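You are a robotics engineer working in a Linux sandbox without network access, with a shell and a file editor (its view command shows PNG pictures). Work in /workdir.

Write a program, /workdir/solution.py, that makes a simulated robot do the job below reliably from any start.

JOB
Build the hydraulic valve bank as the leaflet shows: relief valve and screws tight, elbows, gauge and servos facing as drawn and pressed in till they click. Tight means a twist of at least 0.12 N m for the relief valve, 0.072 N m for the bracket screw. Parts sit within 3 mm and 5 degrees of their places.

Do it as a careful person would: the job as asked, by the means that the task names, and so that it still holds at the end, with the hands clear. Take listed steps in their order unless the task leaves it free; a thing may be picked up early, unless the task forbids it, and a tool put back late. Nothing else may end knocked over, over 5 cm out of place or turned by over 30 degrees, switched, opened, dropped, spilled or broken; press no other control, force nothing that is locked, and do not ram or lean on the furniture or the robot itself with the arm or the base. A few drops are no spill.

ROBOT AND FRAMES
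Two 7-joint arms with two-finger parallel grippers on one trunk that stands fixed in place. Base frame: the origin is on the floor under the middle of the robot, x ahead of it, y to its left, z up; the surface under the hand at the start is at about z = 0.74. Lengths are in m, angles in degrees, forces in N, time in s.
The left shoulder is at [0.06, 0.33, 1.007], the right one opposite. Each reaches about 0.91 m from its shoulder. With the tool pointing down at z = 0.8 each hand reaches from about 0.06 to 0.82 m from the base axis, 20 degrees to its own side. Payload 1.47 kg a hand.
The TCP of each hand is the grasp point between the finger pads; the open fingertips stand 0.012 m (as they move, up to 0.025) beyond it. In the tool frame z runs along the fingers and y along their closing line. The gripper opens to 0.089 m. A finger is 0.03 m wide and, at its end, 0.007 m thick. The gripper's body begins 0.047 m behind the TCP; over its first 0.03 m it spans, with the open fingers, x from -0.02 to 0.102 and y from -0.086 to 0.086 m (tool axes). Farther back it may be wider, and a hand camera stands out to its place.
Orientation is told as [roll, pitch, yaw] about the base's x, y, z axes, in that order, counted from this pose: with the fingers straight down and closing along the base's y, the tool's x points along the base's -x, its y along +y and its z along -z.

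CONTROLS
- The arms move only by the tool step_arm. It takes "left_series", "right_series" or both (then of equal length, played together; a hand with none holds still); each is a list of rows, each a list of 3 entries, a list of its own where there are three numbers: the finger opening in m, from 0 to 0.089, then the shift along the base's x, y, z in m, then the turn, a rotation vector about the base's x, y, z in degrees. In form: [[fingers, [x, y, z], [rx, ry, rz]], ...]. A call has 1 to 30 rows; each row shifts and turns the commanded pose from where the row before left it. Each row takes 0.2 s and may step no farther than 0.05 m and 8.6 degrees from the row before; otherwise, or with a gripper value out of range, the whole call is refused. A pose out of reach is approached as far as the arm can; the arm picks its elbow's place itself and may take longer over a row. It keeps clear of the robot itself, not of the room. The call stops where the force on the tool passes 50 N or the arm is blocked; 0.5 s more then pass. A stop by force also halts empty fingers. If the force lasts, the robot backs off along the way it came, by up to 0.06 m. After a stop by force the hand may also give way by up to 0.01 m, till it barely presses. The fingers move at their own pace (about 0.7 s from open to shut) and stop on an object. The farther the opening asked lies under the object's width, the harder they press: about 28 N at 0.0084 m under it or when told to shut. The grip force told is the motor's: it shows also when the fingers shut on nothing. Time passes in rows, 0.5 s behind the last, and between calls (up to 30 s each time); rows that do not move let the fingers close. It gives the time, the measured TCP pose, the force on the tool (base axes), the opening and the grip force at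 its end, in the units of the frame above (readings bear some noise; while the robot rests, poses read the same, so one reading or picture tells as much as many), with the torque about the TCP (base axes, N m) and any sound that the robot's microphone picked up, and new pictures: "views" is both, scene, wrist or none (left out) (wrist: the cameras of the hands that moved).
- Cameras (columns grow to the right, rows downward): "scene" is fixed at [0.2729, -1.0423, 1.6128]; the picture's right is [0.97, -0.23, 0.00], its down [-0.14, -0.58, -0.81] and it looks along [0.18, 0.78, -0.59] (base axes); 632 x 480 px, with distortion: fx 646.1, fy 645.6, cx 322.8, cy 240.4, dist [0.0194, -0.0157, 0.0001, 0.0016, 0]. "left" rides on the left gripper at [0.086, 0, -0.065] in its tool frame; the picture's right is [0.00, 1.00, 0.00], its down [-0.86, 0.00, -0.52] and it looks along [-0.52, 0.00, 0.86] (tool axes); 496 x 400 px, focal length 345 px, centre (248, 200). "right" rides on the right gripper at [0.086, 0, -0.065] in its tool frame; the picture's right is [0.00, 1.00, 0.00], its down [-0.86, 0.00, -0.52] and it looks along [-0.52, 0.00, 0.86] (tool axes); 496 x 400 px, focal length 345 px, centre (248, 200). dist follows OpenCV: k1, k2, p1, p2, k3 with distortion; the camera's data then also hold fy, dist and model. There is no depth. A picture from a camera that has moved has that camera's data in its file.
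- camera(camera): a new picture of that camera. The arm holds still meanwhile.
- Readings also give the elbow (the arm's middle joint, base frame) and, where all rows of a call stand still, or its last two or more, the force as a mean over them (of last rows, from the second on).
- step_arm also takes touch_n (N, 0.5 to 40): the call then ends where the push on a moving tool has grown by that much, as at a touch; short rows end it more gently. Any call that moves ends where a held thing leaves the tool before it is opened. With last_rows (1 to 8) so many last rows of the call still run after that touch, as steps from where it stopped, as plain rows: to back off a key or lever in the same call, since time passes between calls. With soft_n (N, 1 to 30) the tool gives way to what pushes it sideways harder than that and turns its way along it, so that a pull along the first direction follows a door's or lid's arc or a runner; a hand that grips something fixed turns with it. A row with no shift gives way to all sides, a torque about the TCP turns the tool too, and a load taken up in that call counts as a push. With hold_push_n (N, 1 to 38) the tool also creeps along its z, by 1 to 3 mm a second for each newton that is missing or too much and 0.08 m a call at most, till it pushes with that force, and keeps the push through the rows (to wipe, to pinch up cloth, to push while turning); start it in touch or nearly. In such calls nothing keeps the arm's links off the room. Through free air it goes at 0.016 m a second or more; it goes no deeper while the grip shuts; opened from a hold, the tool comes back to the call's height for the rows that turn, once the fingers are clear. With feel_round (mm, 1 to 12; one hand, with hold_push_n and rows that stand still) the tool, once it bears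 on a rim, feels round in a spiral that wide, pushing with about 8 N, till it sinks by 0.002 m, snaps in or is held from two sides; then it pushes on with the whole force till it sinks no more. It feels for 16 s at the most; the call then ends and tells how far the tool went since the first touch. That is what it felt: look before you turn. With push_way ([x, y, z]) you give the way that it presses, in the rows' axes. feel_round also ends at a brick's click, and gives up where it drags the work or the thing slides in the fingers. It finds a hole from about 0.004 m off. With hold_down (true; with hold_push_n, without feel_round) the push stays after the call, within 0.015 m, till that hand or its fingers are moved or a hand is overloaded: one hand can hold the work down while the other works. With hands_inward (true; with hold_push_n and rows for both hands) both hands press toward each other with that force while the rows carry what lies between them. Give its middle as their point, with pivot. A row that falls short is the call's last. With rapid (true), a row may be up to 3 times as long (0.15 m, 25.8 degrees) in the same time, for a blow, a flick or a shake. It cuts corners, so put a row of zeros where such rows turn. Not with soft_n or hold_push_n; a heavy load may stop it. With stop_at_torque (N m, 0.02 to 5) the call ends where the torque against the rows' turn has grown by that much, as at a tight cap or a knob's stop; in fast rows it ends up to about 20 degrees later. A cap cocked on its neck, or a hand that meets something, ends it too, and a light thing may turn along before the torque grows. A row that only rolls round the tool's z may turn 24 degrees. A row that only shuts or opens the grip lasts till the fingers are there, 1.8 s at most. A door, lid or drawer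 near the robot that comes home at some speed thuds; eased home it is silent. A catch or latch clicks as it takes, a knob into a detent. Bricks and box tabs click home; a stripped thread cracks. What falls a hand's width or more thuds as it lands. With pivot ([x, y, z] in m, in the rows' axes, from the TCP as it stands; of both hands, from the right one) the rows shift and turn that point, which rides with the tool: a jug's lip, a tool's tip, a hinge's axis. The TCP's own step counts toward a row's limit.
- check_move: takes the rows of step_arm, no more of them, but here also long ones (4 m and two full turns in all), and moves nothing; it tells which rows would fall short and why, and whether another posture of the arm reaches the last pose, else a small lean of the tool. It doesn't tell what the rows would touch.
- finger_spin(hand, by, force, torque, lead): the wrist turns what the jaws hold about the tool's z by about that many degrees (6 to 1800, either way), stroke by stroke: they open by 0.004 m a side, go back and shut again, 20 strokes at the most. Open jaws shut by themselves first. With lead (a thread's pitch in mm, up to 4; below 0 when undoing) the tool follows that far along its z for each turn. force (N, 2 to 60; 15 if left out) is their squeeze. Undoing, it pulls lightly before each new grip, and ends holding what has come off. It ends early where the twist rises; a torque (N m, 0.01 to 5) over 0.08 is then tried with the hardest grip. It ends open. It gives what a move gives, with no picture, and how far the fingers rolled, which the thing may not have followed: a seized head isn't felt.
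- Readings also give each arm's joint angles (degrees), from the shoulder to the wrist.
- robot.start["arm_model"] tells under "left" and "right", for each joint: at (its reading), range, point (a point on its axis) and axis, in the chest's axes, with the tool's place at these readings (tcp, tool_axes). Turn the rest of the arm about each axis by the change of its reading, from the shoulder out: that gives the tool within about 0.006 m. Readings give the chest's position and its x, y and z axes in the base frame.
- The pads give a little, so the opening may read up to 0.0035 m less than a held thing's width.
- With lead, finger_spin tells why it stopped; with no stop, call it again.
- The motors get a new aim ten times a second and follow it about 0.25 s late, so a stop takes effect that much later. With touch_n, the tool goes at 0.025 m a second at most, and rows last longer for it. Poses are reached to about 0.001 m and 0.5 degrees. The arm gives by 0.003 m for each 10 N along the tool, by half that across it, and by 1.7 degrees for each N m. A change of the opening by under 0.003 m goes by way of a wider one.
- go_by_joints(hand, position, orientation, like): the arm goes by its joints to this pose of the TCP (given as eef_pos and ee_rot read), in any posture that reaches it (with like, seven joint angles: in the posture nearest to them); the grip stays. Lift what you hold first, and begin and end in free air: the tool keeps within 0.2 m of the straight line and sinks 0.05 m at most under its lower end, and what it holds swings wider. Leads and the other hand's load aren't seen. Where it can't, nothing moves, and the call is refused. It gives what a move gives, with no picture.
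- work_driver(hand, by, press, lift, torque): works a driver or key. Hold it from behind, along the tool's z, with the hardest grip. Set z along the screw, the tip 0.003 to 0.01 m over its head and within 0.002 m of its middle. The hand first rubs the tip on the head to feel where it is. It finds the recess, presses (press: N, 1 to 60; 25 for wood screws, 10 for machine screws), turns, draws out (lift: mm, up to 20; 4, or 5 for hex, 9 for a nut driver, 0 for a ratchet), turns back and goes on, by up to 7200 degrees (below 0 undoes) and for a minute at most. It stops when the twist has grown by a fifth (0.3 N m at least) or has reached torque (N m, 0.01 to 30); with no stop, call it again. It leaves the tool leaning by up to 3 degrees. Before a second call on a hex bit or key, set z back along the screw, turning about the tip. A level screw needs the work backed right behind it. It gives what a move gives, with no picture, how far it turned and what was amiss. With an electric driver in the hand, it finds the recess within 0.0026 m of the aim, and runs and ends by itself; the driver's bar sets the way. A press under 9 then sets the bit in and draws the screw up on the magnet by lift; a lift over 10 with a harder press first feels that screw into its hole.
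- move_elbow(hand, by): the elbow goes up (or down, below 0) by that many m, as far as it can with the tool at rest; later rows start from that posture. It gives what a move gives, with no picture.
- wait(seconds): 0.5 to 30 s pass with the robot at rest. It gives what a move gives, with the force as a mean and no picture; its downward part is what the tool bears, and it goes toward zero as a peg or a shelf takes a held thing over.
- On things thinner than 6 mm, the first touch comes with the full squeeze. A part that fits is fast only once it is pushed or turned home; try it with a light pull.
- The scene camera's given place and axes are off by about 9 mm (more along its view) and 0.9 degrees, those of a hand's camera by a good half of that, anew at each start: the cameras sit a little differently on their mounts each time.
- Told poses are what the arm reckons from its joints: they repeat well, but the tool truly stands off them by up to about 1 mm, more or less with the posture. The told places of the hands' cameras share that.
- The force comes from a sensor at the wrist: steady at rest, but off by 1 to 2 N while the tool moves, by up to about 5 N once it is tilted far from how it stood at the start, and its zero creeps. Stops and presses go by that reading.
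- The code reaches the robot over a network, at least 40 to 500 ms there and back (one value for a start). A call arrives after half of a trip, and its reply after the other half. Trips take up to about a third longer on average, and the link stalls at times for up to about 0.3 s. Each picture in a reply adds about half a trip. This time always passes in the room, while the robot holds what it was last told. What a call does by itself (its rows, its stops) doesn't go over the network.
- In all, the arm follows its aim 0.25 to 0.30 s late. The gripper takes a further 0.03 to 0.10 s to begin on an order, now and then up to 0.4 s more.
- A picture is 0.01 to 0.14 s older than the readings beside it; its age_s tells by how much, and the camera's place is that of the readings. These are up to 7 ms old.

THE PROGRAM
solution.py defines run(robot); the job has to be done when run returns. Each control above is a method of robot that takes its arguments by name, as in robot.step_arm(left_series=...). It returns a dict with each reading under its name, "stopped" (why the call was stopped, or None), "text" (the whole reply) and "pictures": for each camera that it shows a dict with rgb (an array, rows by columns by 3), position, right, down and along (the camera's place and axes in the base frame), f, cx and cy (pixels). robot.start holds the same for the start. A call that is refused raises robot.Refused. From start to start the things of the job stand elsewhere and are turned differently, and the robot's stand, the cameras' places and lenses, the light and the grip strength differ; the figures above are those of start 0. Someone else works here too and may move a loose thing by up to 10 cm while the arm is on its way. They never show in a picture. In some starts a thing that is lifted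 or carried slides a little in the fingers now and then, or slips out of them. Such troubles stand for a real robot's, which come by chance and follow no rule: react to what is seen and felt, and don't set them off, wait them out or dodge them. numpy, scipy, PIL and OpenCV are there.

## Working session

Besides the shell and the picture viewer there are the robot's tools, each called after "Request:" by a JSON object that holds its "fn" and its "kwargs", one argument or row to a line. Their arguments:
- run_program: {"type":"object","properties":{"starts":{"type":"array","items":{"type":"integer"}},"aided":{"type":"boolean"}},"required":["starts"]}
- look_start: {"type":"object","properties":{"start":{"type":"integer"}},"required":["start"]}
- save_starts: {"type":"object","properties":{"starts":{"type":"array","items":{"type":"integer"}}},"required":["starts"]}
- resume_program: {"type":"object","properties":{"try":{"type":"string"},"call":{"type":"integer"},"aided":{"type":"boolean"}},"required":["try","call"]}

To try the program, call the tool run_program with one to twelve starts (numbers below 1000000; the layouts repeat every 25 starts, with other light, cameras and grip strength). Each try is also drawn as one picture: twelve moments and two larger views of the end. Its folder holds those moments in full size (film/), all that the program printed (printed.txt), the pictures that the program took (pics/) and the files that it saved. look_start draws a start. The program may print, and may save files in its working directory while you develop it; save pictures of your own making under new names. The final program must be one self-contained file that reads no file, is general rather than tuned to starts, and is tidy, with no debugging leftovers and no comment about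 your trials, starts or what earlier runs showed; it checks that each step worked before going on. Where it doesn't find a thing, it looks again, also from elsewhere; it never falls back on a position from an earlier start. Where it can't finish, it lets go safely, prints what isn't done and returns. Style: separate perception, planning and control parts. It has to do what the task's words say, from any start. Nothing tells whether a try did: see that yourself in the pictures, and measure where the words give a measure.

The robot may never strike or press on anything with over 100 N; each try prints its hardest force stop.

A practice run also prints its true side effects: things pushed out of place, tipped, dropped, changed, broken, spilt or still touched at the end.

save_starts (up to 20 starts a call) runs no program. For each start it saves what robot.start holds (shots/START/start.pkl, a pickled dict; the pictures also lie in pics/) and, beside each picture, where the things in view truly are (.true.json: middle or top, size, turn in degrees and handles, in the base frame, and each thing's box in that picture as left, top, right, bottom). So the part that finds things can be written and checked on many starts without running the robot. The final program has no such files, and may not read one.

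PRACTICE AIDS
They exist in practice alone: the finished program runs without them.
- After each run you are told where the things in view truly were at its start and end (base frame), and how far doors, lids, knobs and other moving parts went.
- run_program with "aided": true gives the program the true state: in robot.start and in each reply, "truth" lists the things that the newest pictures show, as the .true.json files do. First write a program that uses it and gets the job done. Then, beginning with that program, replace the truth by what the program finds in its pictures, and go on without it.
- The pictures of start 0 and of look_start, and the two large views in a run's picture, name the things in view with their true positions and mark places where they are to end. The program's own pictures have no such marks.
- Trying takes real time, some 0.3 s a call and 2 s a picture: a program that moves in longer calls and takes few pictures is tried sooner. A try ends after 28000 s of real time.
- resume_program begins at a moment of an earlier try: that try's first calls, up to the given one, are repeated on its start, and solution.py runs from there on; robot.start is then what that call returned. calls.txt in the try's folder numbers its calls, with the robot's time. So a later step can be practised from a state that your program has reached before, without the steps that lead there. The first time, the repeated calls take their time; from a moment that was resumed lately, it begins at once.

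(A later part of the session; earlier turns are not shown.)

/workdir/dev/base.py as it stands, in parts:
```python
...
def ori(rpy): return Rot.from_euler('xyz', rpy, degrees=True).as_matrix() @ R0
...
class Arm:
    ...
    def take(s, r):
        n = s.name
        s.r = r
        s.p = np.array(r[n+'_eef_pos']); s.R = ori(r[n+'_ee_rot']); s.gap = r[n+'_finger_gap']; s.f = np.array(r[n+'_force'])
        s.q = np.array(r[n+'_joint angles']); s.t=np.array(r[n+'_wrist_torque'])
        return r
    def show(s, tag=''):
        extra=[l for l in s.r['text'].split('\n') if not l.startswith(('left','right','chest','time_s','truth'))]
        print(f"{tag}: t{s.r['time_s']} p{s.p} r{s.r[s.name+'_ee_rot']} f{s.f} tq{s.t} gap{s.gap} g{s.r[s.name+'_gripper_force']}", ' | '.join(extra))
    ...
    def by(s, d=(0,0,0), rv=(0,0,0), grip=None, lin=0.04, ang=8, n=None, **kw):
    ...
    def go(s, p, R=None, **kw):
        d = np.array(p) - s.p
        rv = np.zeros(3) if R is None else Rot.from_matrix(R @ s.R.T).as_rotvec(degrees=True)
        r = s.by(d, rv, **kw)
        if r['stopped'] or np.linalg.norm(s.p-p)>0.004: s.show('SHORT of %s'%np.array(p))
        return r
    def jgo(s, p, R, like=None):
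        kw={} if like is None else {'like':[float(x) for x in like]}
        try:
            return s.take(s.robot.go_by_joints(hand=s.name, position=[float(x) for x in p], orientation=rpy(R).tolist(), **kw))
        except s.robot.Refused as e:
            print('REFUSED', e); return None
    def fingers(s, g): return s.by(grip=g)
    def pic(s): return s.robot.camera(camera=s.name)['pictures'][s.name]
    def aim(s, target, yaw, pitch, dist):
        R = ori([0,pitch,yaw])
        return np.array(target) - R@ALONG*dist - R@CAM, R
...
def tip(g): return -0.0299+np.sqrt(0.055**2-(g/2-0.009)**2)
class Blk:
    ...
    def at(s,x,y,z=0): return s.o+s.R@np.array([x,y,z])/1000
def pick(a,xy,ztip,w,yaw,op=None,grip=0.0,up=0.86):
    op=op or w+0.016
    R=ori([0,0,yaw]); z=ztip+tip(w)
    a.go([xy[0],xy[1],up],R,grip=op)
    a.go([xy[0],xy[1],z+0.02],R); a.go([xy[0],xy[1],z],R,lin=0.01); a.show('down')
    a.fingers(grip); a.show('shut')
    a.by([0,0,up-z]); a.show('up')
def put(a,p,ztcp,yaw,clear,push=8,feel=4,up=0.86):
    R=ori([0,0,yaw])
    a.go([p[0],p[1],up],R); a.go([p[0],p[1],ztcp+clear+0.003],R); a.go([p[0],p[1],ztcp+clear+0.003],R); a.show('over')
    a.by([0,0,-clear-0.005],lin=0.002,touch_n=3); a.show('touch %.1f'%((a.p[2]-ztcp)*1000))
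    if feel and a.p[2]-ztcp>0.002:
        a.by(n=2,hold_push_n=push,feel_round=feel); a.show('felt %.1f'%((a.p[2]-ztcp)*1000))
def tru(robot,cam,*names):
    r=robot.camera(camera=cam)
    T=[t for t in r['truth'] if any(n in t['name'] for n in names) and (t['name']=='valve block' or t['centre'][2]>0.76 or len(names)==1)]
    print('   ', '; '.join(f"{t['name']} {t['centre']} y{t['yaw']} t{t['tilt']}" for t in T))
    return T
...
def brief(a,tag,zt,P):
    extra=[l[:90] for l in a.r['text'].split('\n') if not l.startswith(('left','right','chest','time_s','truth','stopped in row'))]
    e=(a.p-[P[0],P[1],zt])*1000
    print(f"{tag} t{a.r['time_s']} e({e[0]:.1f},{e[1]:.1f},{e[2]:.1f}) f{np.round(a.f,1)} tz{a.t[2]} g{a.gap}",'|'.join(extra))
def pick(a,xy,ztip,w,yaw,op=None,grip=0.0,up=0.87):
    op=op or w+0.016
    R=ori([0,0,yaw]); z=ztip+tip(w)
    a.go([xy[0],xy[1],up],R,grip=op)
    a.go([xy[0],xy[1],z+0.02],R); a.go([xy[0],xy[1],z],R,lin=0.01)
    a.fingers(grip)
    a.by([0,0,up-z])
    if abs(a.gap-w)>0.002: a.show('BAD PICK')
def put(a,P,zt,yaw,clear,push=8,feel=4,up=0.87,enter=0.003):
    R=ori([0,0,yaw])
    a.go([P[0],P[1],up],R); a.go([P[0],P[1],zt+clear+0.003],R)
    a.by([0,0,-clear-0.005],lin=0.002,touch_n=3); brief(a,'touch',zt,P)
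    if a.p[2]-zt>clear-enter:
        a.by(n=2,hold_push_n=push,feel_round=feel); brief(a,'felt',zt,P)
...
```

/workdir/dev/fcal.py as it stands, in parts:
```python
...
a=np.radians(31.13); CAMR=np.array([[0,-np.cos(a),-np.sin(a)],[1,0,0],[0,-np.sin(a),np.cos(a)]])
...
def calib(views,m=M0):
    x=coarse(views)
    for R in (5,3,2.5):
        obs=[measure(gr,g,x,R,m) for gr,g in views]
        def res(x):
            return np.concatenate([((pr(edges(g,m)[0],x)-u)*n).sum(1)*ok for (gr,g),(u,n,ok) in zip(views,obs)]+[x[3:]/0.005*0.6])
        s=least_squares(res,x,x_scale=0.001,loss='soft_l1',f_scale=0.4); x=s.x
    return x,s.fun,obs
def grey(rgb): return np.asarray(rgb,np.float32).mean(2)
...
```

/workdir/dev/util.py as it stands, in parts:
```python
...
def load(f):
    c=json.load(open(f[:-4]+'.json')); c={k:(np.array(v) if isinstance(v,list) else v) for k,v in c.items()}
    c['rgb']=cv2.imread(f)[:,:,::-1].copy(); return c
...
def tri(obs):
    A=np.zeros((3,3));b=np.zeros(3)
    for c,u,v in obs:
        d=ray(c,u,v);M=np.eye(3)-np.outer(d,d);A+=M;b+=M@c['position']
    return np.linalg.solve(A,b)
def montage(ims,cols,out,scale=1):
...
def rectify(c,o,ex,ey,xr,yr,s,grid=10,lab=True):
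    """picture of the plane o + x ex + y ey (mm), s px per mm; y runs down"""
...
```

View /workdir/tmp/a.png

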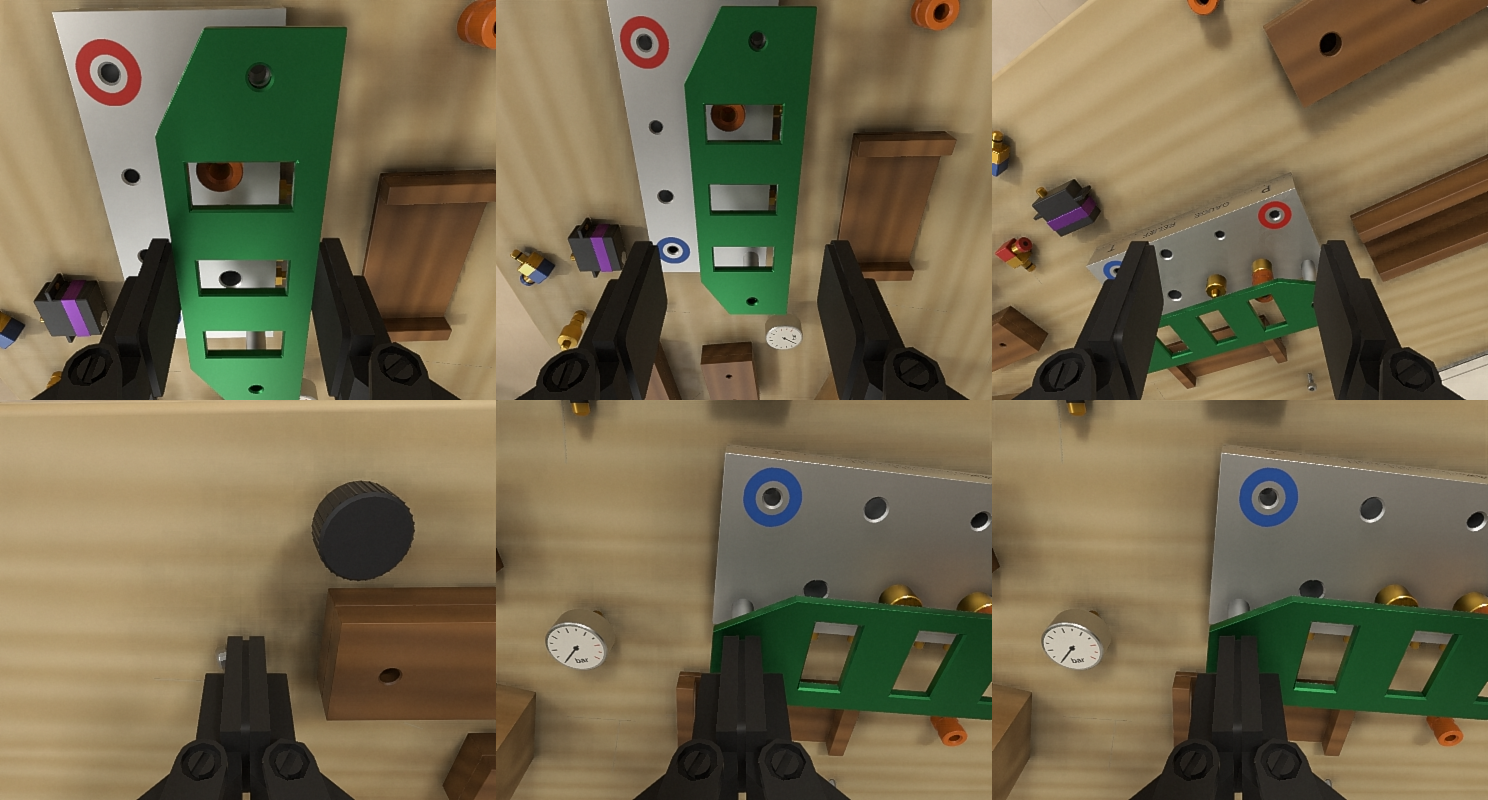

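```bash
cd /workdir && cat dev/base.py > solution.py; cat >> solution.py <<'E'
def run(robot):
    L, R = Arm(robot,'left'), Arm(robot,'right')
    B=Blk([0.569,0.035],-96)
    pick(R,[0.474,-0.333],0.749,0.009,0,op=0.02); R.show('screw'); R.pic()
    P=B.at(67,50); zt=0.798-0.003+tip(0.009)
    put(R,P,zt,0,0.012); R.pic()
    R.fingers(0.017); tru(robot,'right','block','screw','plate')
    z0=R.p[2]
    R.go([R.p[0],R.p[1],0.845]); T=tru(robot,'right','block','screw','plate')
    R.go([R.p[0],R.p[1],zt+0.005]);R.by([0,0,-0.006],lin=0.002,touch_n=3); brief(R,'plate',zt,P)
    R.by([0,0,0.003])
    for k in range(5):
        R.take(robot.finger_spin(hand='right',by=720,force=30,torque=0.09,lead=0.8)); brief(R,'spin',zt,P)
        tru(robot,'right','block','screw')
        if 'twist' in R.r['text'] or R.r['stopped']: break
E
```

```text
(no output)
```

Request:
{"fn": "resume_program", "kwargs": {
  "try": "013_start7",
  "call": 67,
  "aided": true
}}

```text
start 7: the program ran to its end; ended at 336 s after 26 calls; force stops 0; side effects: none; picture: runs/014_start7/film.png
truly, at the start (base frame, m): valve block middle [0.565, 0.037, 0.767], turned -95.0 degrees; valve spool middle [0.403, 0.204, 0.756], turned 148.0 degrees; shaft coupling middle [0.477, 0.338, 0.748], turned -123.0 degrees; valve spool middle [0.689, 0.164, 0.756], turned 96.0 degrees; shaft coupling middle [0.464, 0.071, 0.748], turned 30.0 degrees; valve spool middle [0.436, -0.098, 0.756], turned 9.0 degrees; shaft coupling middle [0.683, 0.096, 0.748], turned -103.0 degrees; servo plate middle [0.673, -0.02, 0.754], turned -95.0 degrees; valve servo middle [0.55, 0.355, 0.747], turned -163.0 degrees; valve servo middle [0.475, -0.026, 0.747], turned 174.0 degrees; valve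 servo middle [0.734, 0.329, 0.747], turned 15.0 degrees; red elbow middle [0.493, -0.089, 0.746], turned -98.0 degrees; blue elbow middle [0.419, -0.038, 0.746], turned 22.0 degrees; pressure gauge middle [0.6, -0.111, 0.754], turned 98.0 degrees; relief valve middle [0.419, -0.304, 0.754], turned -90.0 degrees; bracket screw middle [0.754, 0.033, 0.748], turned 10.0 degrees
truly, at the end (base frame, m): valve block middle [0.572, 0.037, 0.767], turned -103.0 degrees; valve spool middle [0.589, 0.07, 0.761], turned 136.0 degrees; shaft coupling middle [0.589, 0.07, 0.78], turned -130.0 degrees; valve spool middle [0.581, 0.035, 0.761], turned 90.0 degrees; shaft coupling middle [0.421, 0.126, 0.748], turned 25.0 degrees; valve spool middle [0.436, -0.098, 0.756], turned 9.0 degrees; shaft coupling middle [0.683, 0.096, 0.748], turned -103.0 degrees; servo plate middle [0.589, 0.034, 0.794], turned -103.0 degrees; valve servo middle [0.55, 0.355, 0.747], turned -163.0 degrees; valve servo middle [0.475, -0.026, 0.747], turned 174.0 degrees; red elbow middle [0.493, -0.089, 0.746], turned -98.0 degrees; blue elbow middle [0.419, -0.038, 0.746], turned 22.0 degrees; pressure gauge middle [0.6, -0.111, 0.754], turned 98.0 degrees; relief valve middle [0.419, -0.304, 0.754], turned -90.0 degrees; bracket screw middle [0.578, -0.033, 0.794], turned -51.0 degrees; plate rest middle [0.672, -0.02, 0.747], turned -95.0 degrees
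screw: t160.1 p[ 0.4738 -0.3325  0.8701] r[0.2, -0.3, -0.2] f[0.  0.7 0.4] tq[-0.11  0.01  0.  ] gap0.0092 g28.3 
touch t166.6 e(-0.3,1.0,13.5) f[-0.2  0.3  1.1] tz0.0 g0.0092 
felt t172.3 e(-3.9,2.6,5.2) f[0.5 0.2 1.5] tz0.01 g0.0088 the right tool went since the first touch: [-0.0041, 0.001, -0.0081]
    valve block [0.566, 0.036, 0.767] y-97.0 t0; servo plate [0.583, 0.034, 0.794] y-97.0 t0; bracket screw [0.58, -0.033, 0.799] y-26.0 t0
    valve block [0.566, 0.036, 0.767] y-97.0 t0; servo plate [0.583, 0.034, 0.794] y-97.0 t0; bracket screw [0.58, -0.033, 0.799] y-26.0 t0
plate t179.8 e(-3.5,1.5,3.2) f[-0.1  0.   1.1] tz-0.01 g0.0168 
spin t222.5 e(-4.8,1.9,5.9) f[0.  0.1 0.4] tz-0.01 g0.0144 fingers rolled: 720.0|strokes: 5
    valve block [0.566, 0.036, 0.767] y-97.0 t0; bracket screw [0.579, -0.033, 0.798] y-24.0 t0
spin t272.1 e(-5.0,2.1,4.4) f[0.1 0.1 0.3] tz0.0 g0.0144 fingers rolled: 720.0|strokes: 6
    valve block [0.565, 0.036, 0.767] y-97.0 t0; bracket screw [0.579, -0.033, 0.796] y-23.0 t0
spin t321.8 e(-7.3,2.3,3.7) f[-0.1  0.2  1.3] tz0.0 g0.0144 fingers rolled: 720.0|strokes: 6
    valve block [0.565, 0.036, 0.767] y-97.0 t0; bracket screw [0.577, -0.033, 0.794] y-24.0 t0
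spin t334.9 e(-6.3,2.1,3.9) f[0.1 0.1 0.2] tz0.0 g0.0148 fingers rolled: 18.0|strokes: 2|stopped: the twist at the wrist rose to the torque asked for
    valve block [0.572, 0.037, 0.767] y-103.0 t0; bracket screw [0.578, -0.033, 0.794] y-51.0 t0
```

```bash
cd /workdir && cat dev/base.py > solution.py; cat >> solution.py <<'E'
def run(robot):
    L, R = Arm(robot,'left'), Arm(robot,'right')
    R.fingers(0.0); R.show('shut')
    def st(k):
        T=robot.camera(camera='right')['truth']
        w=robot.wait(seconds=1)
        print(k, R.r['right_ee_rot'][2], R.f, R.t[2], w['right_wrist_torque'][2], [(t['centre'],t['yaw']) for t in T if t['name'] in('valve block','relief valve')])
    st(0)
    for k in range(12):
        R.by(rv=[0,0,-2],n=1); st(k)
    for k in range(5):
        R.by(rv=[0,0,4],n=1); st(k)
E
```

```text
(no output)
```

Request:
{"fn": "resume_program", "kwargs": {
  "try": "008_start7",
  "call": 17,
  "aided": true
}}

```text
start 7: the program ran to its end; ended at 176 s after 54 calls; force stops 0; side effects: vb relief is still touched; picture: runs/015_start7/film.png
truly, at the start (base frame, m): valve block middle [0.565, 0.037, 0.767], turned -95.0 degrees; valve spool middle [0.403, 0.204, 0.756], turned 148.0 degrees; shaft coupling middle [0.477, 0.338, 0.748], turned -123.0 degrees; valve spool middle [0.689, 0.164, 0.756], turned 96.0 degrees; shaft coupling middle [0.464, 0.071, 0.748], turned 30.0 degrees; valve spool middle [0.436, -0.098, 0.756], turned 9.0 degrees; shaft coupling middle [0.683, 0.096, 0.748], turned -103.0 degrees; servo plate middle [0.673, -0.02, 0.754], turned -95.0 degrees; valve servo middle [0.55, 0.355, 0.747], turned -163.0 degrees; valve servo middle [0.475, -0.026, 0.747], turned 174.0 degrees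; valve servo middle [0.734, 0.329, 0.747], turned 15.0 degrees; red elbow middle [0.493, -0.089, 0.746], turned -98.0 degrees; blue elbow middle [0.419, -0.038, 0.746], turned 22.0 degrees; pressure gauge middle [0.6, -0.111, 0.754], turned 98.0 degrees; relief valve middle [0.419, -0.304, 0.754], turned -90.0 degrees; bracket screw middle [0.754, 0.033, 0.748], turned 10.0 degrees
truly, at the end (base frame, m): valve block middle [0.563, 0.035, 0.767], turned -92.0 degrees; valve spool middle [0.403, 0.204, 0.756], turned 148.0 degrees; shaft coupling middle [0.477, 0.338, 0.748], turned -123.0 degrees; valve spool middle [0.689, 0.164, 0.756], turned 96.0 degrees; shaft coupling middle [0.464, 0.071, 0.748], turned 30.0 degrees; valve spool middle [0.436, -0.098, 0.756], turned 9.0 degrees; shaft coupling middle [0.683, 0.096, 0.748], turned -103.0 degrees; servo plate middle [0.673, -0.02, 0.754], turned -95.0 degrees; valve servo middle [0.55, 0.355, 0.747], turned -163.0 degrees; valve servo middle [0.475, -0.026, 0.747], turned 174.0 degrees; valve servo middle [0.734, 0.329, 0.747], turned 15.0 degrees; red elbow middle [0.493, -0.089, 0.746], turned -98.0 degrees; blue elbow middle [0.419, -0.038, 0.746], turned 22.0 degrees; pressure gauge middle [0.6, -0.111, 0.754], turned 98.0 degrees; relief valve middle [0.534, 0.015, 0.767], turned -91.0 degrees; bracket screw middle [0.754, 0.033, 0.748], turned 10.0 degrees
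shut: t112.6 p[0.5325 0.0192 0.793 ] r[-0.7, 0.7, -119.7] f[-0.5  0.2  0.5] tq[-0.04 -0.02  0.01] gap0.0228 g28.0 
0 -119.7 [-0.5  0.2  0.5] 0.01 0.01 [([0.564, 0.034, 0.767], -99.0), ([0.532, 0.017, 0.767], -89.0)]
0 -121.6 [ 0.2 -0.2  0.4] 0.17 0.08 [([0.564, 0.034, 0.767], -99.0), ([0.532, 0.017, 0.767], -91.0)]
1 -123.5 [ 0.4 -0.2  0.5] 0.17 0.07 [([0.564, 0.034, 0.767], -99.0), ([0.532, 0.017, 0.767], -92.0)]
2 -125.3 [0.3 0.3 0.5] 0.21 0.09 [([0.564, 0.034, 0.767], -99.0), ([0.532, 0.017, 0.767], -94.0)]
3 -127.5 [0.3 0.2 0.5] 0.21 0.11 [([0.564, 0.034, 0.767], -99.0), ([0.532, 0.017, 0.767], -95.0)]
4 -129.4 [0.1 2.  0.3] 0.19 0.11 [([0.564, 0.033, 0.767], -100.0), ([0.532, 0.017, 0.767], -97.0)]
5 -131.3 [0.3 0.4 0.6] 0.19 0.13 [([0.564, 0.033, 0.767], -100.0), ([0.532, 0.017, 0.767], -99.0)]
6 -133.3 [0.2 0.  0.5] 0.2 0.09 [([0.564, 0.033, 0.767], -100.0), ([0.532, 0.017, 0.767], -100.0)]
7 -135.5 [-1.   0.6  0.6] 0.17 0.16 [([0.564, 0.033, 0.767], -101.0), ([0.531, 0.018, 0.767], -102.0)]
8 -137.7 [1.8 1.9 0.5] 0.05 0.02 [([0.565, 0.03, 0.767], -104.0), ([0.533, 0.017, 0.767], -104.0)]
9 -139.1 [-0.5  0.2  1.1] 0.24 0.14 [([0.564, 0.03, 0.767], -105.0), ([0.531, 0.017, 0.767], -105.0)]
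10 -141.5 [0.1 0.1 0.6] 0.2 0.09 [([0.566, 0.028, 0.767], -107.0), ([0.532, 0.017, 0.767], -108.0)]
11 -143.6 [-1.9  2.2  1.3] 0.11 0.09 [([0.566, 0.027, 0.767], -109.0), ([0.532, 0.017, 0.767], -109.0)]
0 -140.3 [ 0.9 -1.6  0.6] -0.15 -0.08 [([0.567, 0.027, 0.767], -106.0), ([0.534, 0.015, 0.767], -106.0)]
1 -136.1 [-1.7 -0.1  0.9] -0.1 0.01 [([0.564, 0.032, 0.767], -102.0), ([0.532, 0.017, 0.767], -102.0)]
2 -132.2 [ 1.1 -1.3  0.7] -0.17 -0.08 [([0.565, 0.032, 0.767], -99.0), ([0.534, 0.015, 0.767], -98.0)]
3 -128.1 [-1.4  0.   0.9] -0.16 -0.01 [([0.562, 0.035, 0.767], -95.0), ([0.532, 0.016, 0.767], -94.0)]
4 -124.4 [ 0.3 -2.2  0.4] -0.16 -0.07 [([0.563, 0.035, 0.767], -92.0), ([0.534, 0.015, 0.767], -91.0)]
```

```bash
cd /workdir && tail -4 runs/014_start7/calls.txt; cat dev/base.py > solution.py; cat >> solution.py <<'E'
def run(robot):
    L, R = Arm(robot,'left'), Arm(robot,'right')
    R.fingers(0.0); R.show('shut')
    def st(k):
        T=robot.camera(camera='right')['truth']
        print(k, R.r['right_ee_rot'][2], R.f, R.t[2], R.gap, [(t['centre'][:2],t['yaw']) for t in T if t['name'] in('valve block','bracket screw') and t['centre'][2]>0.76],'crack' in R.r['text'])
    st(0)
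    for k in range(14):
        R.by(rv=[0,0,-4],n=1); st(k)
    for k in range(5):
        R.by(rv=[0,0,4],n=1); st(k)
E
```

```text
90 321.8 s finger_spin
91 322.2 s camera
92 334.9 s finger_spin
93 335.3 s camera
```

Request:
{"fn": "resume_program", "kwargs": {
  "try": "014_start7",
  "call": 93,
  "aided": true
}}

```text
start 7: the program ran to its end; ended at 413 s after 40 calls; force stops 0; side effects: vb screw2 is still touched; picture: runs/016_start7/film.png
truly, at the start (base frame, m): valve block middle [0.565, 0.037, 0.767], turned -95.0 degrees; valve spool middle [0.403, 0.204, 0.756], turned 148.0 degrees; shaft coupling middle [0.477, 0.338, 0.748], turned -123.0 degrees; valve spool middle [0.689, 0.164, 0.756], turned 96.0 degrees; shaft coupling middle [0.464, 0.071, 0.748], turned 30.0 degrees; valve spool middle [0.436, -0.098, 0.756], turned 9.0 degrees; shaft coupling middle [0.683, 0.096, 0.748], turned -103.0 degrees; servo plate middle [0.673, -0.02, 0.754], turned -95.0 degrees; valve servo middle [0.55, 0.355, 0.747], turned -163.0 degrees; valve servo middle [0.475, -0.026, 0.747], turned 174.0 degrees; valve servo middle [0.734, 0.329, 0.747], turned 15.0 degrees; red elbow middle [0.493, -0.089, 0.746], turned -98.0 degrees; blue elbow middle [0.419, -0.038, 0.746], turned 22.0 degrees; pressure gauge middle [0.6, -0.111, 0.754], turned 98.0 degrees; relief valve middle [0.419, -0.304, 0.754], turned -90.0 degrees; bracket screw middle [0.754, 0.033, 0.748], turned 10.0 degrees
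truly, at the end (base frame, m): valve block middle [0.565, 0.035, 0.767], turned -98.0 degrees; valve spool middle [0.579, 0.07, 0.761], turned 141.0 degrees; shaft coupling middle [0.58, 0.069, 0.78], turned -125.0 degrees; valve spool middle [0.574, 0.034, 0.761], turned 95.0 degrees; valve spool middle [0.436, -0.098, 0.756], turned 9.0 degrees; servo plate middle [0.582, 0.033, 0.794], turned -98.0 degrees; valve servo middle [0.55, 0.355, 0.747], turned -163.0 degrees; valve servo middle [0.475, -0.026, 0.747], turned 174.0 degrees; red elbow middle [0.493, -0.089, 0.746], turned -98.0 degrees; blue elbow middle [0.419, -0.038, 0.746], turned 22.0 degrees; pressure gauge middle [0.6, -0.111, 0.754], turned 98.0 degrees; relief valve middle [0.419, -0.304, 0.754], turned -90.0 degrees; bracket screw middle [0.577, -0.034, 0.795], turned 80.0 degrees; plate rest middle [0.672, -0.02, 0.747], turned -95.0 degrees; screw block middle [0.55, -0.19, 0.749], turned -90.0 degrees; electric cross screwdriver shaft middle [0.673, -0.223, 0.795], turned to 0.0 degrees (shut 0.0, open 360.0)
truly, parts that move: electric cross screwdriver shaft turns from 0 (shut) to 360 (open) degrees: 0 at the start, 0 to 0 on the way, 0 at the end
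shut: t380.4 p[ 0.5772 -0.0332  0.8233] r[-0.1, 0.1, -177.9] f[ 0.3 -0.5  0.4] tq[-0.02  0.09  0.  ] gap0.0088 g6.9 
0 -177.9 [ 0.3 -0.5  0.4] 0.0 0.0088 [([0.565, 0.035], -98.0), ([0.577, -0.034], 110.0)] False
0 178.3 [0.6 0.  0.4] -0.01 0.0088 [([0.565, 0.035], -98.0), ([0.577, -0.034], 106.0)] False
1 174.1 [0.6 0.  0.5] 0.01 0.0088 [([0.565, 0.035], -98.0), ([0.577, -0.034], 102.0)] False
2 170.1 [2.4 0.1 0.5] -0.01 0.0088 [([0.565, 0.035], -98.0), ([0.577, -0.034], 98.0)] False
3 166.0 [ 0.7 -3.1  1.9] 0.0 0.0088 [([0.565, 0.035], -98.0)] False
4 162.1 [ 1.  -2.9  1.7] 0.0 0.0088 [([0.565, 0.035], -98.0)] False
5 158.3 [ 1.  -0.5  0.6] -0.02 0.0088 [([0.565, 0.035], -98.0)] False
6 154.1 [0.4 0.1 0.7] 0.0 0.0088 [([0.565, 0.035], -98.0)] False
7 150.2 [-1.  -1.9  1.3] 0.0 0.0088 [([0.565, 0.035], -98.0)] False
8 145.9 [-1.1 -2.5  1.6] 0.0 0.0088 [([0.565, 0.035], -98.0)] False
9 142.0 [ 0.4 -0.1  0.8] -0.01 0.0088 [([0.565, 0.035], -98.0)] False
10 138.0 [0.9 0.  0.6] 0.0 0.0088 [([0.565, 0.035], -98.0)] False
11 134.1 [ 0.6 -0.6  0.4] 0.0 0.0088 [([0.565, 0.035], -98.0)] False
12 130.2 [0.6 0.  0.7] -0.01 0.0088 [([0.565, 0.035], -98.0)] False
13 126.4 [0.7 0.  0.6] -0.02 0.0088 [([0.565, 0.035], -98.0)] False
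0 130.3 [0.6 0.5 0.7] -0.01 0.0088 [([0.565, 0.035], -98.0)] False
1 134.0 [0.7 0.3 0.7] 0.01 0.0088 [([0.565, 0.035], -98.0)] False
2 138.0 [0.8 0.2 0.7] 0.0 0.0088 [([0.565, 0.035], -98.0)] False
3 142.0 [0.4 0.5 0.7] -0.01 0.0088 [([0.565, 0.035], -98.0)] False
4 146.2 [0.7 0.4 0.6] -0.01 0.0088 [([0.565, 0.035], -98.0)] False
```

```bash
cd /workdir && cat dev/base.py > solution.py; cat >> solution.py <<'E'
def run(robot):
    L, R = Arm(robot,'left'), Arm(robot,'right')
    def st(k):
        R.go([R.p[0],R.p[1],R.p[2]]) if 0 else 0
        T=robot.camera(camera='scene')['truth']+robot.camera(camera='right')['truth']
        print(k, R.r['right_ee_rot'][2], R.f, R.t[2], R.gap,R.r['right_gripper_force'], {t['name'][0]:t['yaw'] for t in T if t['name'] in('valve block','bracket screw') and t['centre'][2]>0.76},'crack' in R.r['text'])
    for k in range(3):
        R.take(robot.finger_spin(hand='right',by=720,force=15,torque=0.05,lead=0.8)); R.show('spin')
        if 'twist' in R.r['text']: break
    st(0)
    R.fingers(0.0); R.fingers(0.0); R.show('shut')
    st(0)
    for k in range(14):
        R.by(rv=[0,0,-4],n=1); st(k)
    for k in range(4):
        R.by(rv=[0,0,4],n=1); st(k)
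E
```

```text
(no output)
```

Request:
{"fn": "resume_program", "kwargs": {
  "try": "014_start7",
  "call": 93,
  "aided": true
}}

```text
start 7: the program ran to its end; ended at 450 s after 61 calls; force stops 0; side effects: vb screw2 is still touched; picture: runs/017_start7/film.png
truly, at the start (base frame, m): valve block middle [0.565, 0.037, 0.767], turned -95.0 degrees; valve spool middle [0.403, 0.204, 0.756], turned 148.0 degrees; shaft coupling middle [0.477, 0.338, 0.748], turned -123.0 degrees; valve spool middle [0.689, 0.164, 0.756], turned 96.0 degrees; shaft coupling middle [0.464, 0.071, 0.748], turned 30.0 degrees; valve spool middle [0.436, -0.098, 0.756], turned 9.0 degrees; shaft coupling middle [0.683, 0.096, 0.748], turned -103.0 degrees; servo plate middle [0.673, -0.02, 0.754], turned -95.0 degrees; valve servo middle [0.55, 0.355, 0.747], turned -163.0 degrees; valve servo middle [0.475, -0.026, 0.747], turned 174.0 degrees; valve servo middle [0.734, 0.329, 0.747], turned 15.0 degrees; red elbow middle [0.493, -0.089, 0.746], turned -98.0 degrees; blue elbow middle [0.419, -0.038, 0.746], turned 22.0 degrees; pressure gauge middle [0.6, -0.111, 0.754], turned 98.0 degrees; relief valve middle [0.419, -0.304, 0.754], turned -90.0 degrees; bracket screw middle [0.754, 0.033, 0.748], turned 10.0 degrees
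truly, at the end (base frame, m): valve block middle [0.566, 0.035, 0.767], turned -97.0 degrees; valve spool middle [0.58, 0.069, 0.761], turned 141.0 degrees; shaft coupling middle [0.58, 0.069, 0.78], turned -125.0 degrees; valve spool middle [0.575, 0.034, 0.761], turned 95.0 degrees; shaft coupling middle [0.421, 0.126, 0.748], turned 25.0 degrees; servo plate middle [0.583, 0.033, 0.794], turned -97.0 degrees; valve servo middle [0.55, 0.355, 0.747], turned -163.0 degrees; valve servo middle [0.475, -0.026, 0.747], turned 174.0 degrees; valve servo middle [0.734, 0.329, 0.747], turned 15.0 degrees; blue elbow middle [0.419, -0.038, 0.746], turned 22.0 degrees; pressure gauge middle [0.6, -0.111, 0.754], turned 98.0 degrees; relief valve middle [0.419, -0.304, 0.754], turned -90.0 degrees; bracket screw middle [0.578, -0.034, 0.794], turned -48.0 degrees; plate rest middle [0.672, -0.02, 0.747], turned -95.0 degrees; screw block middle [0.55, -0.19, 0.749], turned -90.0 degrees; electric cross screwdriver middle [0.672, -0.223, 0.899], turned -109.0 degrees
spin: t405.3 p[ 0.5775 -0.0333  0.8236] r[0.3, 0.2, -94.2] f[0.5 0.2 1. ] tq[-0.05  0.09  0.  ] gap0.0156 g0.0 fingers rolled: 153.0 | strokes: 4 | stopped: the twist at the wrist rose to the torque asked for
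0 -94.2 [0.5 0.2 1. ] 0.0 0.0156 0.0 {'v': -97.0, 'b': -34.0} False
shut: t408.6 p[ 0.5774 -0.0333  0.8236] r[0.3, 0.2, -94.2] f[ 0.3 -0.4  1.2] tq[-0.06  0.14 -0.01] gap0.0088 g27.9 
0 -94.2 [ 0.3 -0.4  1.2] -0.01 0.0088 27.9 {'v': -98.0, 'b': -34.0} False
0 -98.0 [ 0.1 -0.4  0.6] 0.03 0.0088 27.6 {'v': -98.0, 'b': -37.0} False
1 -102.0 [1.  0.1 0.8] 0.05 0.0088 27.9 {'v': -98.0, 'b': -40.0} False
2 -105.9 [1.1 0.2 1. ] 0.03 0.0088 27.9 {'v': -98.0, 'b': -42.0} False
3 -109.8 [0.9 0.6 0.7] 0.04 0.0088 27.7 {'v': -98.0, 'b': -46.0} False
4 -114.1 [0.5 0.  0.8] 0.06 0.0088 28.8 {'v': -98.0, 'b': -47.0} False
5 -117.8 [ 0.1 -0.4  0.6] 0.06 0.0088 27.9 {'v': -98.0, 'b': -48.0} False
6 -121.8 [ 0.6 -0.1  0.7] 0.08 0.0088 27.7 {'v': -98.0, 'b': -48.0} False
7 -126.0 [0.6 0.  0.8] 0.03 0.0088 28.1 {'v': -98.0, 'b': -49.0} False
8 -130.1 [0.7 0.3 1. ] 0.04 0.0088 28.0 {'v': -98.0, 'b': -49.0} False
9 -133.8 [0.6 0.5 0.5] 0.04 0.0088 28.2 {'v': -98.0, 'b': -49.0} False
10 -138.2 [0.4 0.1 0.5] 0.04 0.0088 27.4 {'v': -98.0, 'b': -50.0} False
11 -142.0 [0.6 0.6 0.6] 0.03 0.0088 27.0 {'v': -98.0, 'b': -50.0} False
12 -146.1 [ 1.8 -0.1  0.7] 0.04 0.0088 28.2 {'v': -98.0, 'b': -50.0} False
13 -149.8 [-1.4  0.6  1.6] 0.0 0.0088 28.1 {'v': -97.0, 'b': -51.0} False
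0 -146.3 [1.1 1.4 0.4] -0.07 0.0088 27.9 {'v': -97.0, 'b': -50.0} False
1 -142.2 [0.5 0.  0.6] -0.01 0.0088 28.6 {'v': -97.0, 'b': -49.0} False
2 -138.2 [ 0.8 -0.1  0.6] -0.03 0.0088 28.1 {'v': -97.0, 'b': -49.0} False
3 -134.1 [0.7 0.2 0.4] -0.05 0.0088 27.7 {'v': -97.0, 'b': -48.0} False
```

```bash
cd /workdir && cat dev/base.py > solution.py; cat >> solution.py <<'E'
def run(robot):
    L, R = Arm(robot,'left'), Arm(robot,'right')
    log=[]; seen={}
    def pic(a,tag):
        r=robot.camera(camera=a.name); c=r['pictures'][a.name]; log.append(dict(tag=tag,hand=a.name,p=a.p,R=a.R,gap=a.gap,q=a.q,pic=c))
        for t in r['truth']: seen[t['name']]=t
    R.fingers(0.015); R.by([0,0,0.08]); pic(R,'fing'); R.fingers(0.089); pic(R,'fing')
    for tg,yaw,pitch,dist in [([0.68,-0.26,0.93],0,-10,0.25),([0.68,-0.26,0.90],0,-40,0.27),([0.68,-0.26,0.86],-30,-70,0.3),([0.68,-0.26,0.80],-30,-70,0.25),([0.68,-0.26,0.88],-60,-60,0.3),([0.68,-0.26,0.88],-90,-10,0.33),([0.68,-0.26,0.88],-180,10,0.33)]:
        p,Rm=R.aim(tg,yaw,pitch,dist); R.go([R.p[0],R.p[1],1.08]); R.go([p[0],p[1],1.08],Rm); R.go(p,Rm); pic(R,'tool')
    for n,t in seen.items():
        if not any(k in n for k in ('valve','elbow','coupl','gauge','servo plate','bracket')): print({k:v for k,v in t.items() if k!='box'})
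    pickle.dump(log,open('log.pkl','wb'))
E
```

```text
(no output)
```

Request:
{"fn": "run_program", "kwargs": {
  "starts": [7],
  "aided": true
}}

```text
start 7: the program ran to its end; ended at 47 s after 33 calls; force stops 1, the hardest at 50 N; side effects: none; picture: runs/018_start7/film.png
truly, at the start (base frame, m): valve block middle [0.565, 0.037, 0.767], turned -95.0 degrees; valve spool middle [0.403, 0.204, 0.756], turned 148.0 degrees; shaft coupling middle [0.477, 0.338, 0.748], turned -123.0 degrees; valve spool middle [0.689, 0.164, 0.756], turned 96.0 degrees; shaft coupling middle [0.464, 0.071, 0.748], turned 30.0 degrees; valve spool middle [0.436, -0.098, 0.756], turned 9.0 degrees; shaft coupling middle [0.683, 0.096, 0.748], turned -103.0 degrees; servo plate middle [0.673, -0.02, 0.754], turned -95.0 degrees; valve servo middle [0.55, 0.355, 0.747], turned -163.0 degrees; valve servo middle [0.475, -0.026, 0.747], turned 174.0 degrees; valve servo middle [0.734, 0.329, 0.747], turned 15.0 degrees; red elbow middle [0.493, -0.089, 0.746], turned -98.0 degrees; blue elbow middle [0.419, -0.038, 0.746], turned 22.0 degrees; pressure gauge middle [0.6, -0.111, 0.754], turned 98.0 degrees; relief valve middle [0.419, -0.304, 0.754], turned -90.0 degrees; bracket screw middle [0.754, 0.033, 0.748], turned 10.0 degrees
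truly, at the end (base frame, m): valve block middle [0.565, 0.037, 0.767], turned -95.0 degrees; valve spool middle [0.403, 0.204, 0.756], turned 148.0 degrees; shaft coupling middle [0.477, 0.338, 0.748], turned -123.0 degrees; valve spool middle [0.689, 0.164, 0.756], turned 96.0 degrees; shaft coupling middle [0.464, 0.071, 0.748], turned 30.0 degrees; valve spool middle [0.436, -0.098, 0.756], turned 9.0 degrees; shaft coupling middle [0.683, 0.096, 0.748], turned -103.0 degrees; servo plate middle [0.673, -0.02, 0.754], turned -95.0 degrees; valve servo middle [0.55, 0.355, 0.747], turned -163.0 degrees; valve servo middle [0.475, -0.026, 0.747], turned 174.0 degrees; valve servo middle [0.734, 0.329, 0.747], turned 15.0 degrees; red elbow middle [0.493, -0.089, 0.746], turned -98.0 degrees; blue elbow middle [0.419, -0.038, 0.746], turned 22.0 degrees; pressure gauge middle [0.6, -0.111, 0.754], turned 98.0 degrees; relief valve middle [0.419, -0.304, 0.754], turned -90.0 degrees; bracket screw middle [0.754, 0.033, 0.748], turned 10.0 degrees
SHORT of [ 0.5459 -0.1826  0.8103]: t28.1 p[ 0.5457 -0.1802  0.8314] r[-0.2, -69.4, -29.5] f[0.3 1.7 1.3] tq[-0.16  0.17 -0.26] gap0.0888 g0.0 stops so far: 1, the hardest at 50 N | stopped in row 7 (right hand): the force on the tool passed its limit at 50 N (the readings are from after the stop); the commanded pose is now the measured one
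SHORT of [ 0.68   -0.1389  1.08  ]: t39.2 p[ 0.6557 -0.1265  1.0796] r[2.5, -22.1, -84.0] f[ 0.7  1.  -0.9] tq[-0.17  0.09 -0.04] gap0.0888 g0.1 stops so far: 1, the hardest at 50 N
SHORT of [ 0.68   -0.1389  1.0795]: t40.3 p[ 0.6556 -0.1263  1.0798] r[2.4, -21.5, -83.9] f[ 0.9  0.8 -0.5] tq[-0.14  0.12 -0.05] gap0.0888 g0.1 stops so far: 1, the hardest at 50 N
SHORT of [ 0.7256 -0.26    1.08  ]: t44.1 p[ 0.6675 -0.1524  1.0786] r[7.0, -16.0, -103.4] f[ 1.4  0.9 -0.3] tq[-0.13  0.17 -0.06] gap0.0888 g0.0 stops so far: 1, the hardest at 50 N
SHORT of [ 0.7256 -0.26    1.1089]: t45.8 p[ 0.6765 -0.1723  1.0831] r[8.7, -10.7, -117.4] f[ 0.7  0.7 -0.1] tq[-0.11  0.1  -0.02] gap0.0888 g0.0 stops so far: 1, the hardest at 50 N
```

```bash
cd /workdir && python -c "
import sys,pickle; sys.path.insert(0,'dev')
from util import *
L=pickle.load(open('runs/018_start7/log.pkl','rb'))
montage([l['pic']['rgb'] for l in L[2:8]],3,'tmp/a.png')"
```

```text
(no output)
```

View /workdir/tmp/a.png

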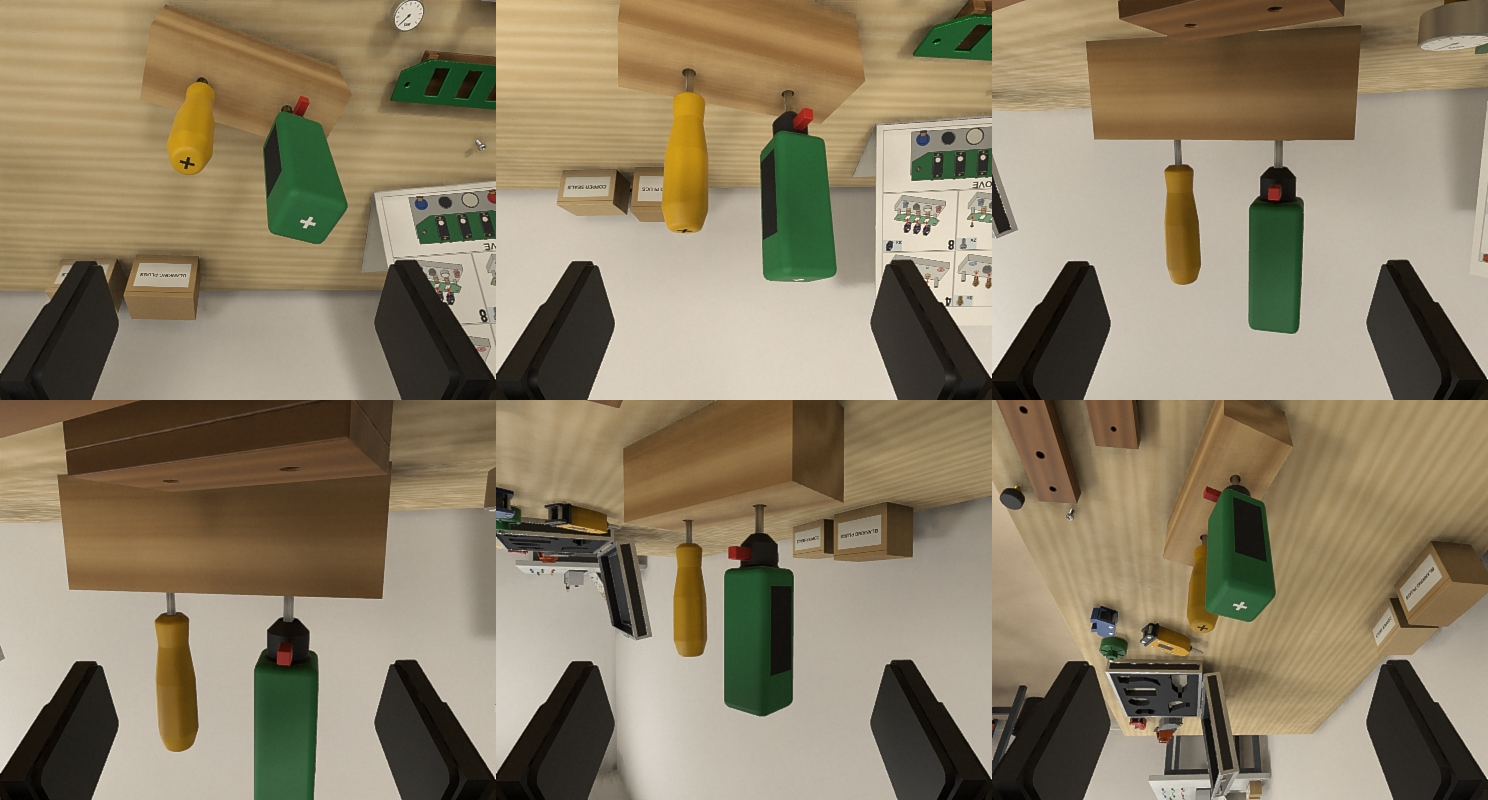

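```bash
cd /workdir && cat dev/meas.py | head -30; cat > tmp/t.py <<'E'
import sys,pickle; sys.path.insert(0,'dev')
from util import *
import fcal
from scipy.spatial.transform import Rotation as Rot
np.set_printoptions(precision=4,suppress=True)
L=pickle.load(open('runs/018_start7/log.pkl','rb'))
m=pickle.load(open('tmp/fcal.pkl','rb'))[0]
x,_,_=fcal.calib([(fcal.grey(L[i]['pic']['rgb']),L[i]['gap']) for i in (0,1)],m); print(x)
def cam(i):
    l=L[i]; c=l['pic']; A=np.stack([c['right'],c['down'],c['along']],1)@Rot.from_rotvec(x[3:]).as_matrix()
    return dict(position=l['p']+l['R']@(fcal.CAMP+x[:3]),right=A[:,0],down=A[:,1],along=A[:,2],f=c['f'],cx=247.5,cy=199.5,rgb=c['rgb'])
yt=tri([(cam(2),188,162),(cam(3),188,231),(cam(7),211,228)]); gt=tri([(cam(2),308,223),(cam(3),302,279),(cam(7),248,206)])
yh=tri([(cam(3),192,73),(cam(6),192,121),(cam(2),203,80)]); gh=tri([(cam(3),292,93),(cam(6),263,106),(cam(7),243,80)])
print(yt,gt,yh,gh)
d=yh-gh; d[2]=0; d/=np.linalg.norm(d); print(np.degrees(np.arctan2(d[1],d[0])))
n=np.cross([0,0,1],d)
ims=[rectify(cam(4),[gh[0],gh[1],0.74],d,[0,0,-1],(-50,120),(-240,10),3),rectify(cam(6),[gh[0],gh[1],0.74],np.cross([0,0,1],(gh-cam(6)['position'])*[1,1,0]/np.linalg.norm((gh-cam(6)['position'])[:2])),[0,0,-1],(-50,50),(-240,10),3),rectify(cam(2),gt,d,-n,(-50,120),(-60,60),3)]
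cv2.imwrite('tmp/a.png',np.hstack([ims[0],ims[1],np.vstack([ims[2],rectify(cam(2),gh,d,-n,(-50,120),(-60,70),3)])])[:,:,::-1])
E
python tmp/t.py
```

```text
import sys; sys.path.insert(0,'dev')
from util import *
from base import *
from fcal import CAMR
L=pickle.load(open('runs/007_start7/log.pkl','rb'))
m,XF=pickle.load(open('tmp/fcal.pkl','rb'))
def cam(i):
    l=L[i]; c=l['pic']; x=XF[0 if l['hand']=='left' else 1]
    A=np.stack([c['right'],c['down'],c['along']],1); R=A@CAMR.T
    off={'left':[.0019,.0004,0.0001],'right':[-.0012,.0003,-.0003]}[l['hand']]
    B=A@Rot.from_rotvec(x[3:]).as_matrix()
    return dict(c,position=c['position']-off+R@x[:3],right=B[:,0],down=B[:,1],along=B[:,2])
def side(i,xy,w=18,h=(-38,4),s=12):
    c=cam(i); d=np.r_[xy,0]-c['position']; d[2]=0; d/=np.linalg.norm(d)
    print(i,'elev',np.degrees(np.arctan2(c['position'][2]-0.755,np.linalg.norm(np.array(xy)-c['position'][:2]))).round(1))
    return rectify(c,np.r_[xy,0.74],[d[1],-d[0],0],[0,0,-1],(-w,w),h,s,2,False)
[-0.0006  0.0008 -0.004  -0.0015 -0.0012  0.0039]
[ 0.6468 -0.2991  0.9357] [ 0.6721 -0.2211  0.9655] [ 0.6444 -0.3014  0.8099] [ 0.6736 -0.2217  0.8095]
-110.1006494716719
```

View /workdir/tmp/a.png

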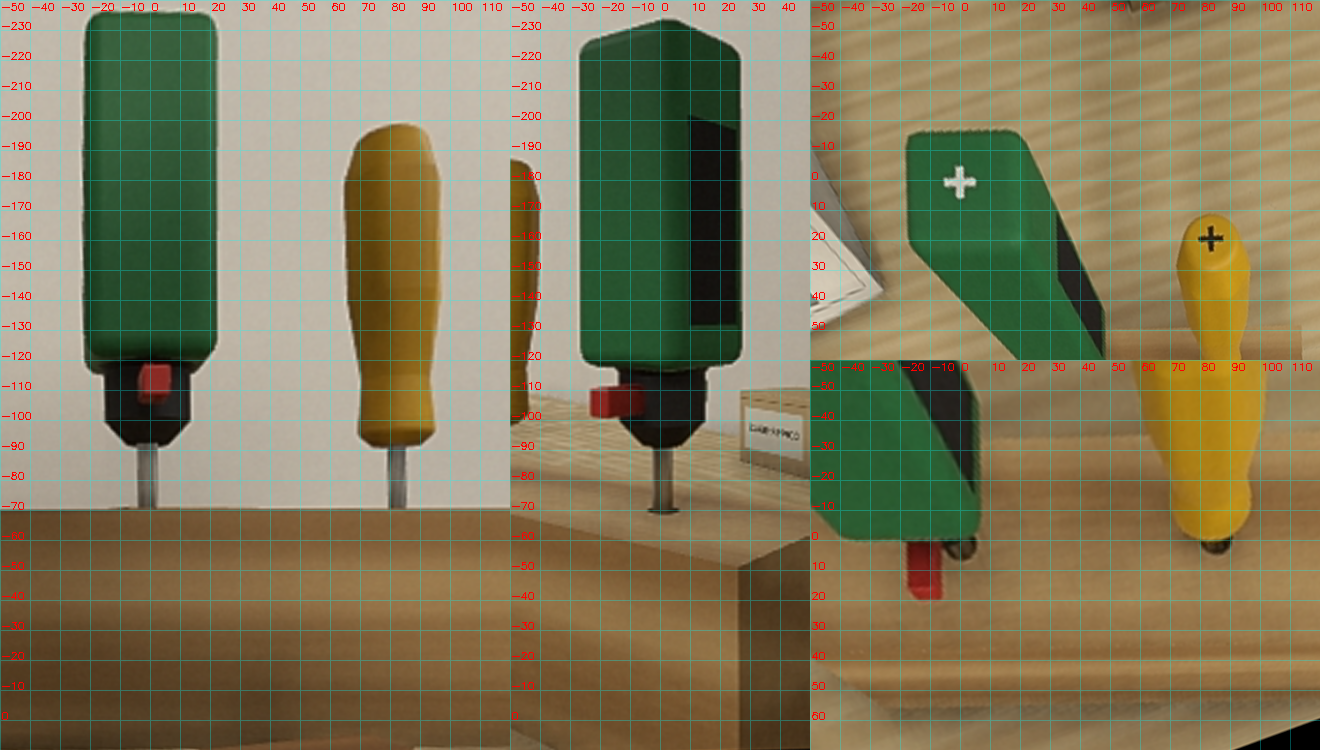

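```bash
cd /workdir && cat dev/base.py > solution.py; cat >> solution.py <<'E'
def run(robot):
    L, R = Arm(robot,'left'), Arm(robot,'right')
    def st(k):
        T=robot.camera(camera='scene')['truth']+robot.camera(camera='right')['truth']
        print(k, R.r['right_ee_rot'][2], R.f, R.t[2], {t['name'][0]:t['yaw'] for t in T if t['name'] in('valve block','bracket screw') and t['centre'][2]>0.76},'crack' in R.r['text'])
    S=R.p.copy()
    for k in range(3):
        R.take(robot.finger_spin(hand='right',by=720,force=15,torque=0.04,lead=0.8))
        if 'twist' in R.r['text']: break
    st('spin .04')
    for tq in (0.06,0.075,0.085,0.1,0.12,0.15):
        R.take(robot.finger_spin(hand='right',by=180,force=30,torque=tq,lead=0.8)); print(R.r['text'].split('\n')[-3:]); st('spin %s'%tq)
    R.grip=0.05
    R.by([0,0,0.2]); R.jgo([0.646,-0.300,1.02],ori([0,0,-110]))
    R.go([0.646,-0.300,0.905]); R.fingers(0); R.fingers(0); R.show('held'); R.by([0,0,0.09],lin=0.01); R.pic()
    R.go([S[0],S[1],0.995]); R.pic()
    R.go([S[0],S[1],0.802+0.146+0.006])
    T=robot.camera(camera='scene')['truth']+robot.camera(camera='right')['truth']; print([t for t in T if 'driver' in t['name']])
    R.take(robot.work_driver(hand='right',by=90,press=10,lift=4,torque=0.06)); R.show('drv'); st('drv')
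E
```

```text
(no output)
```

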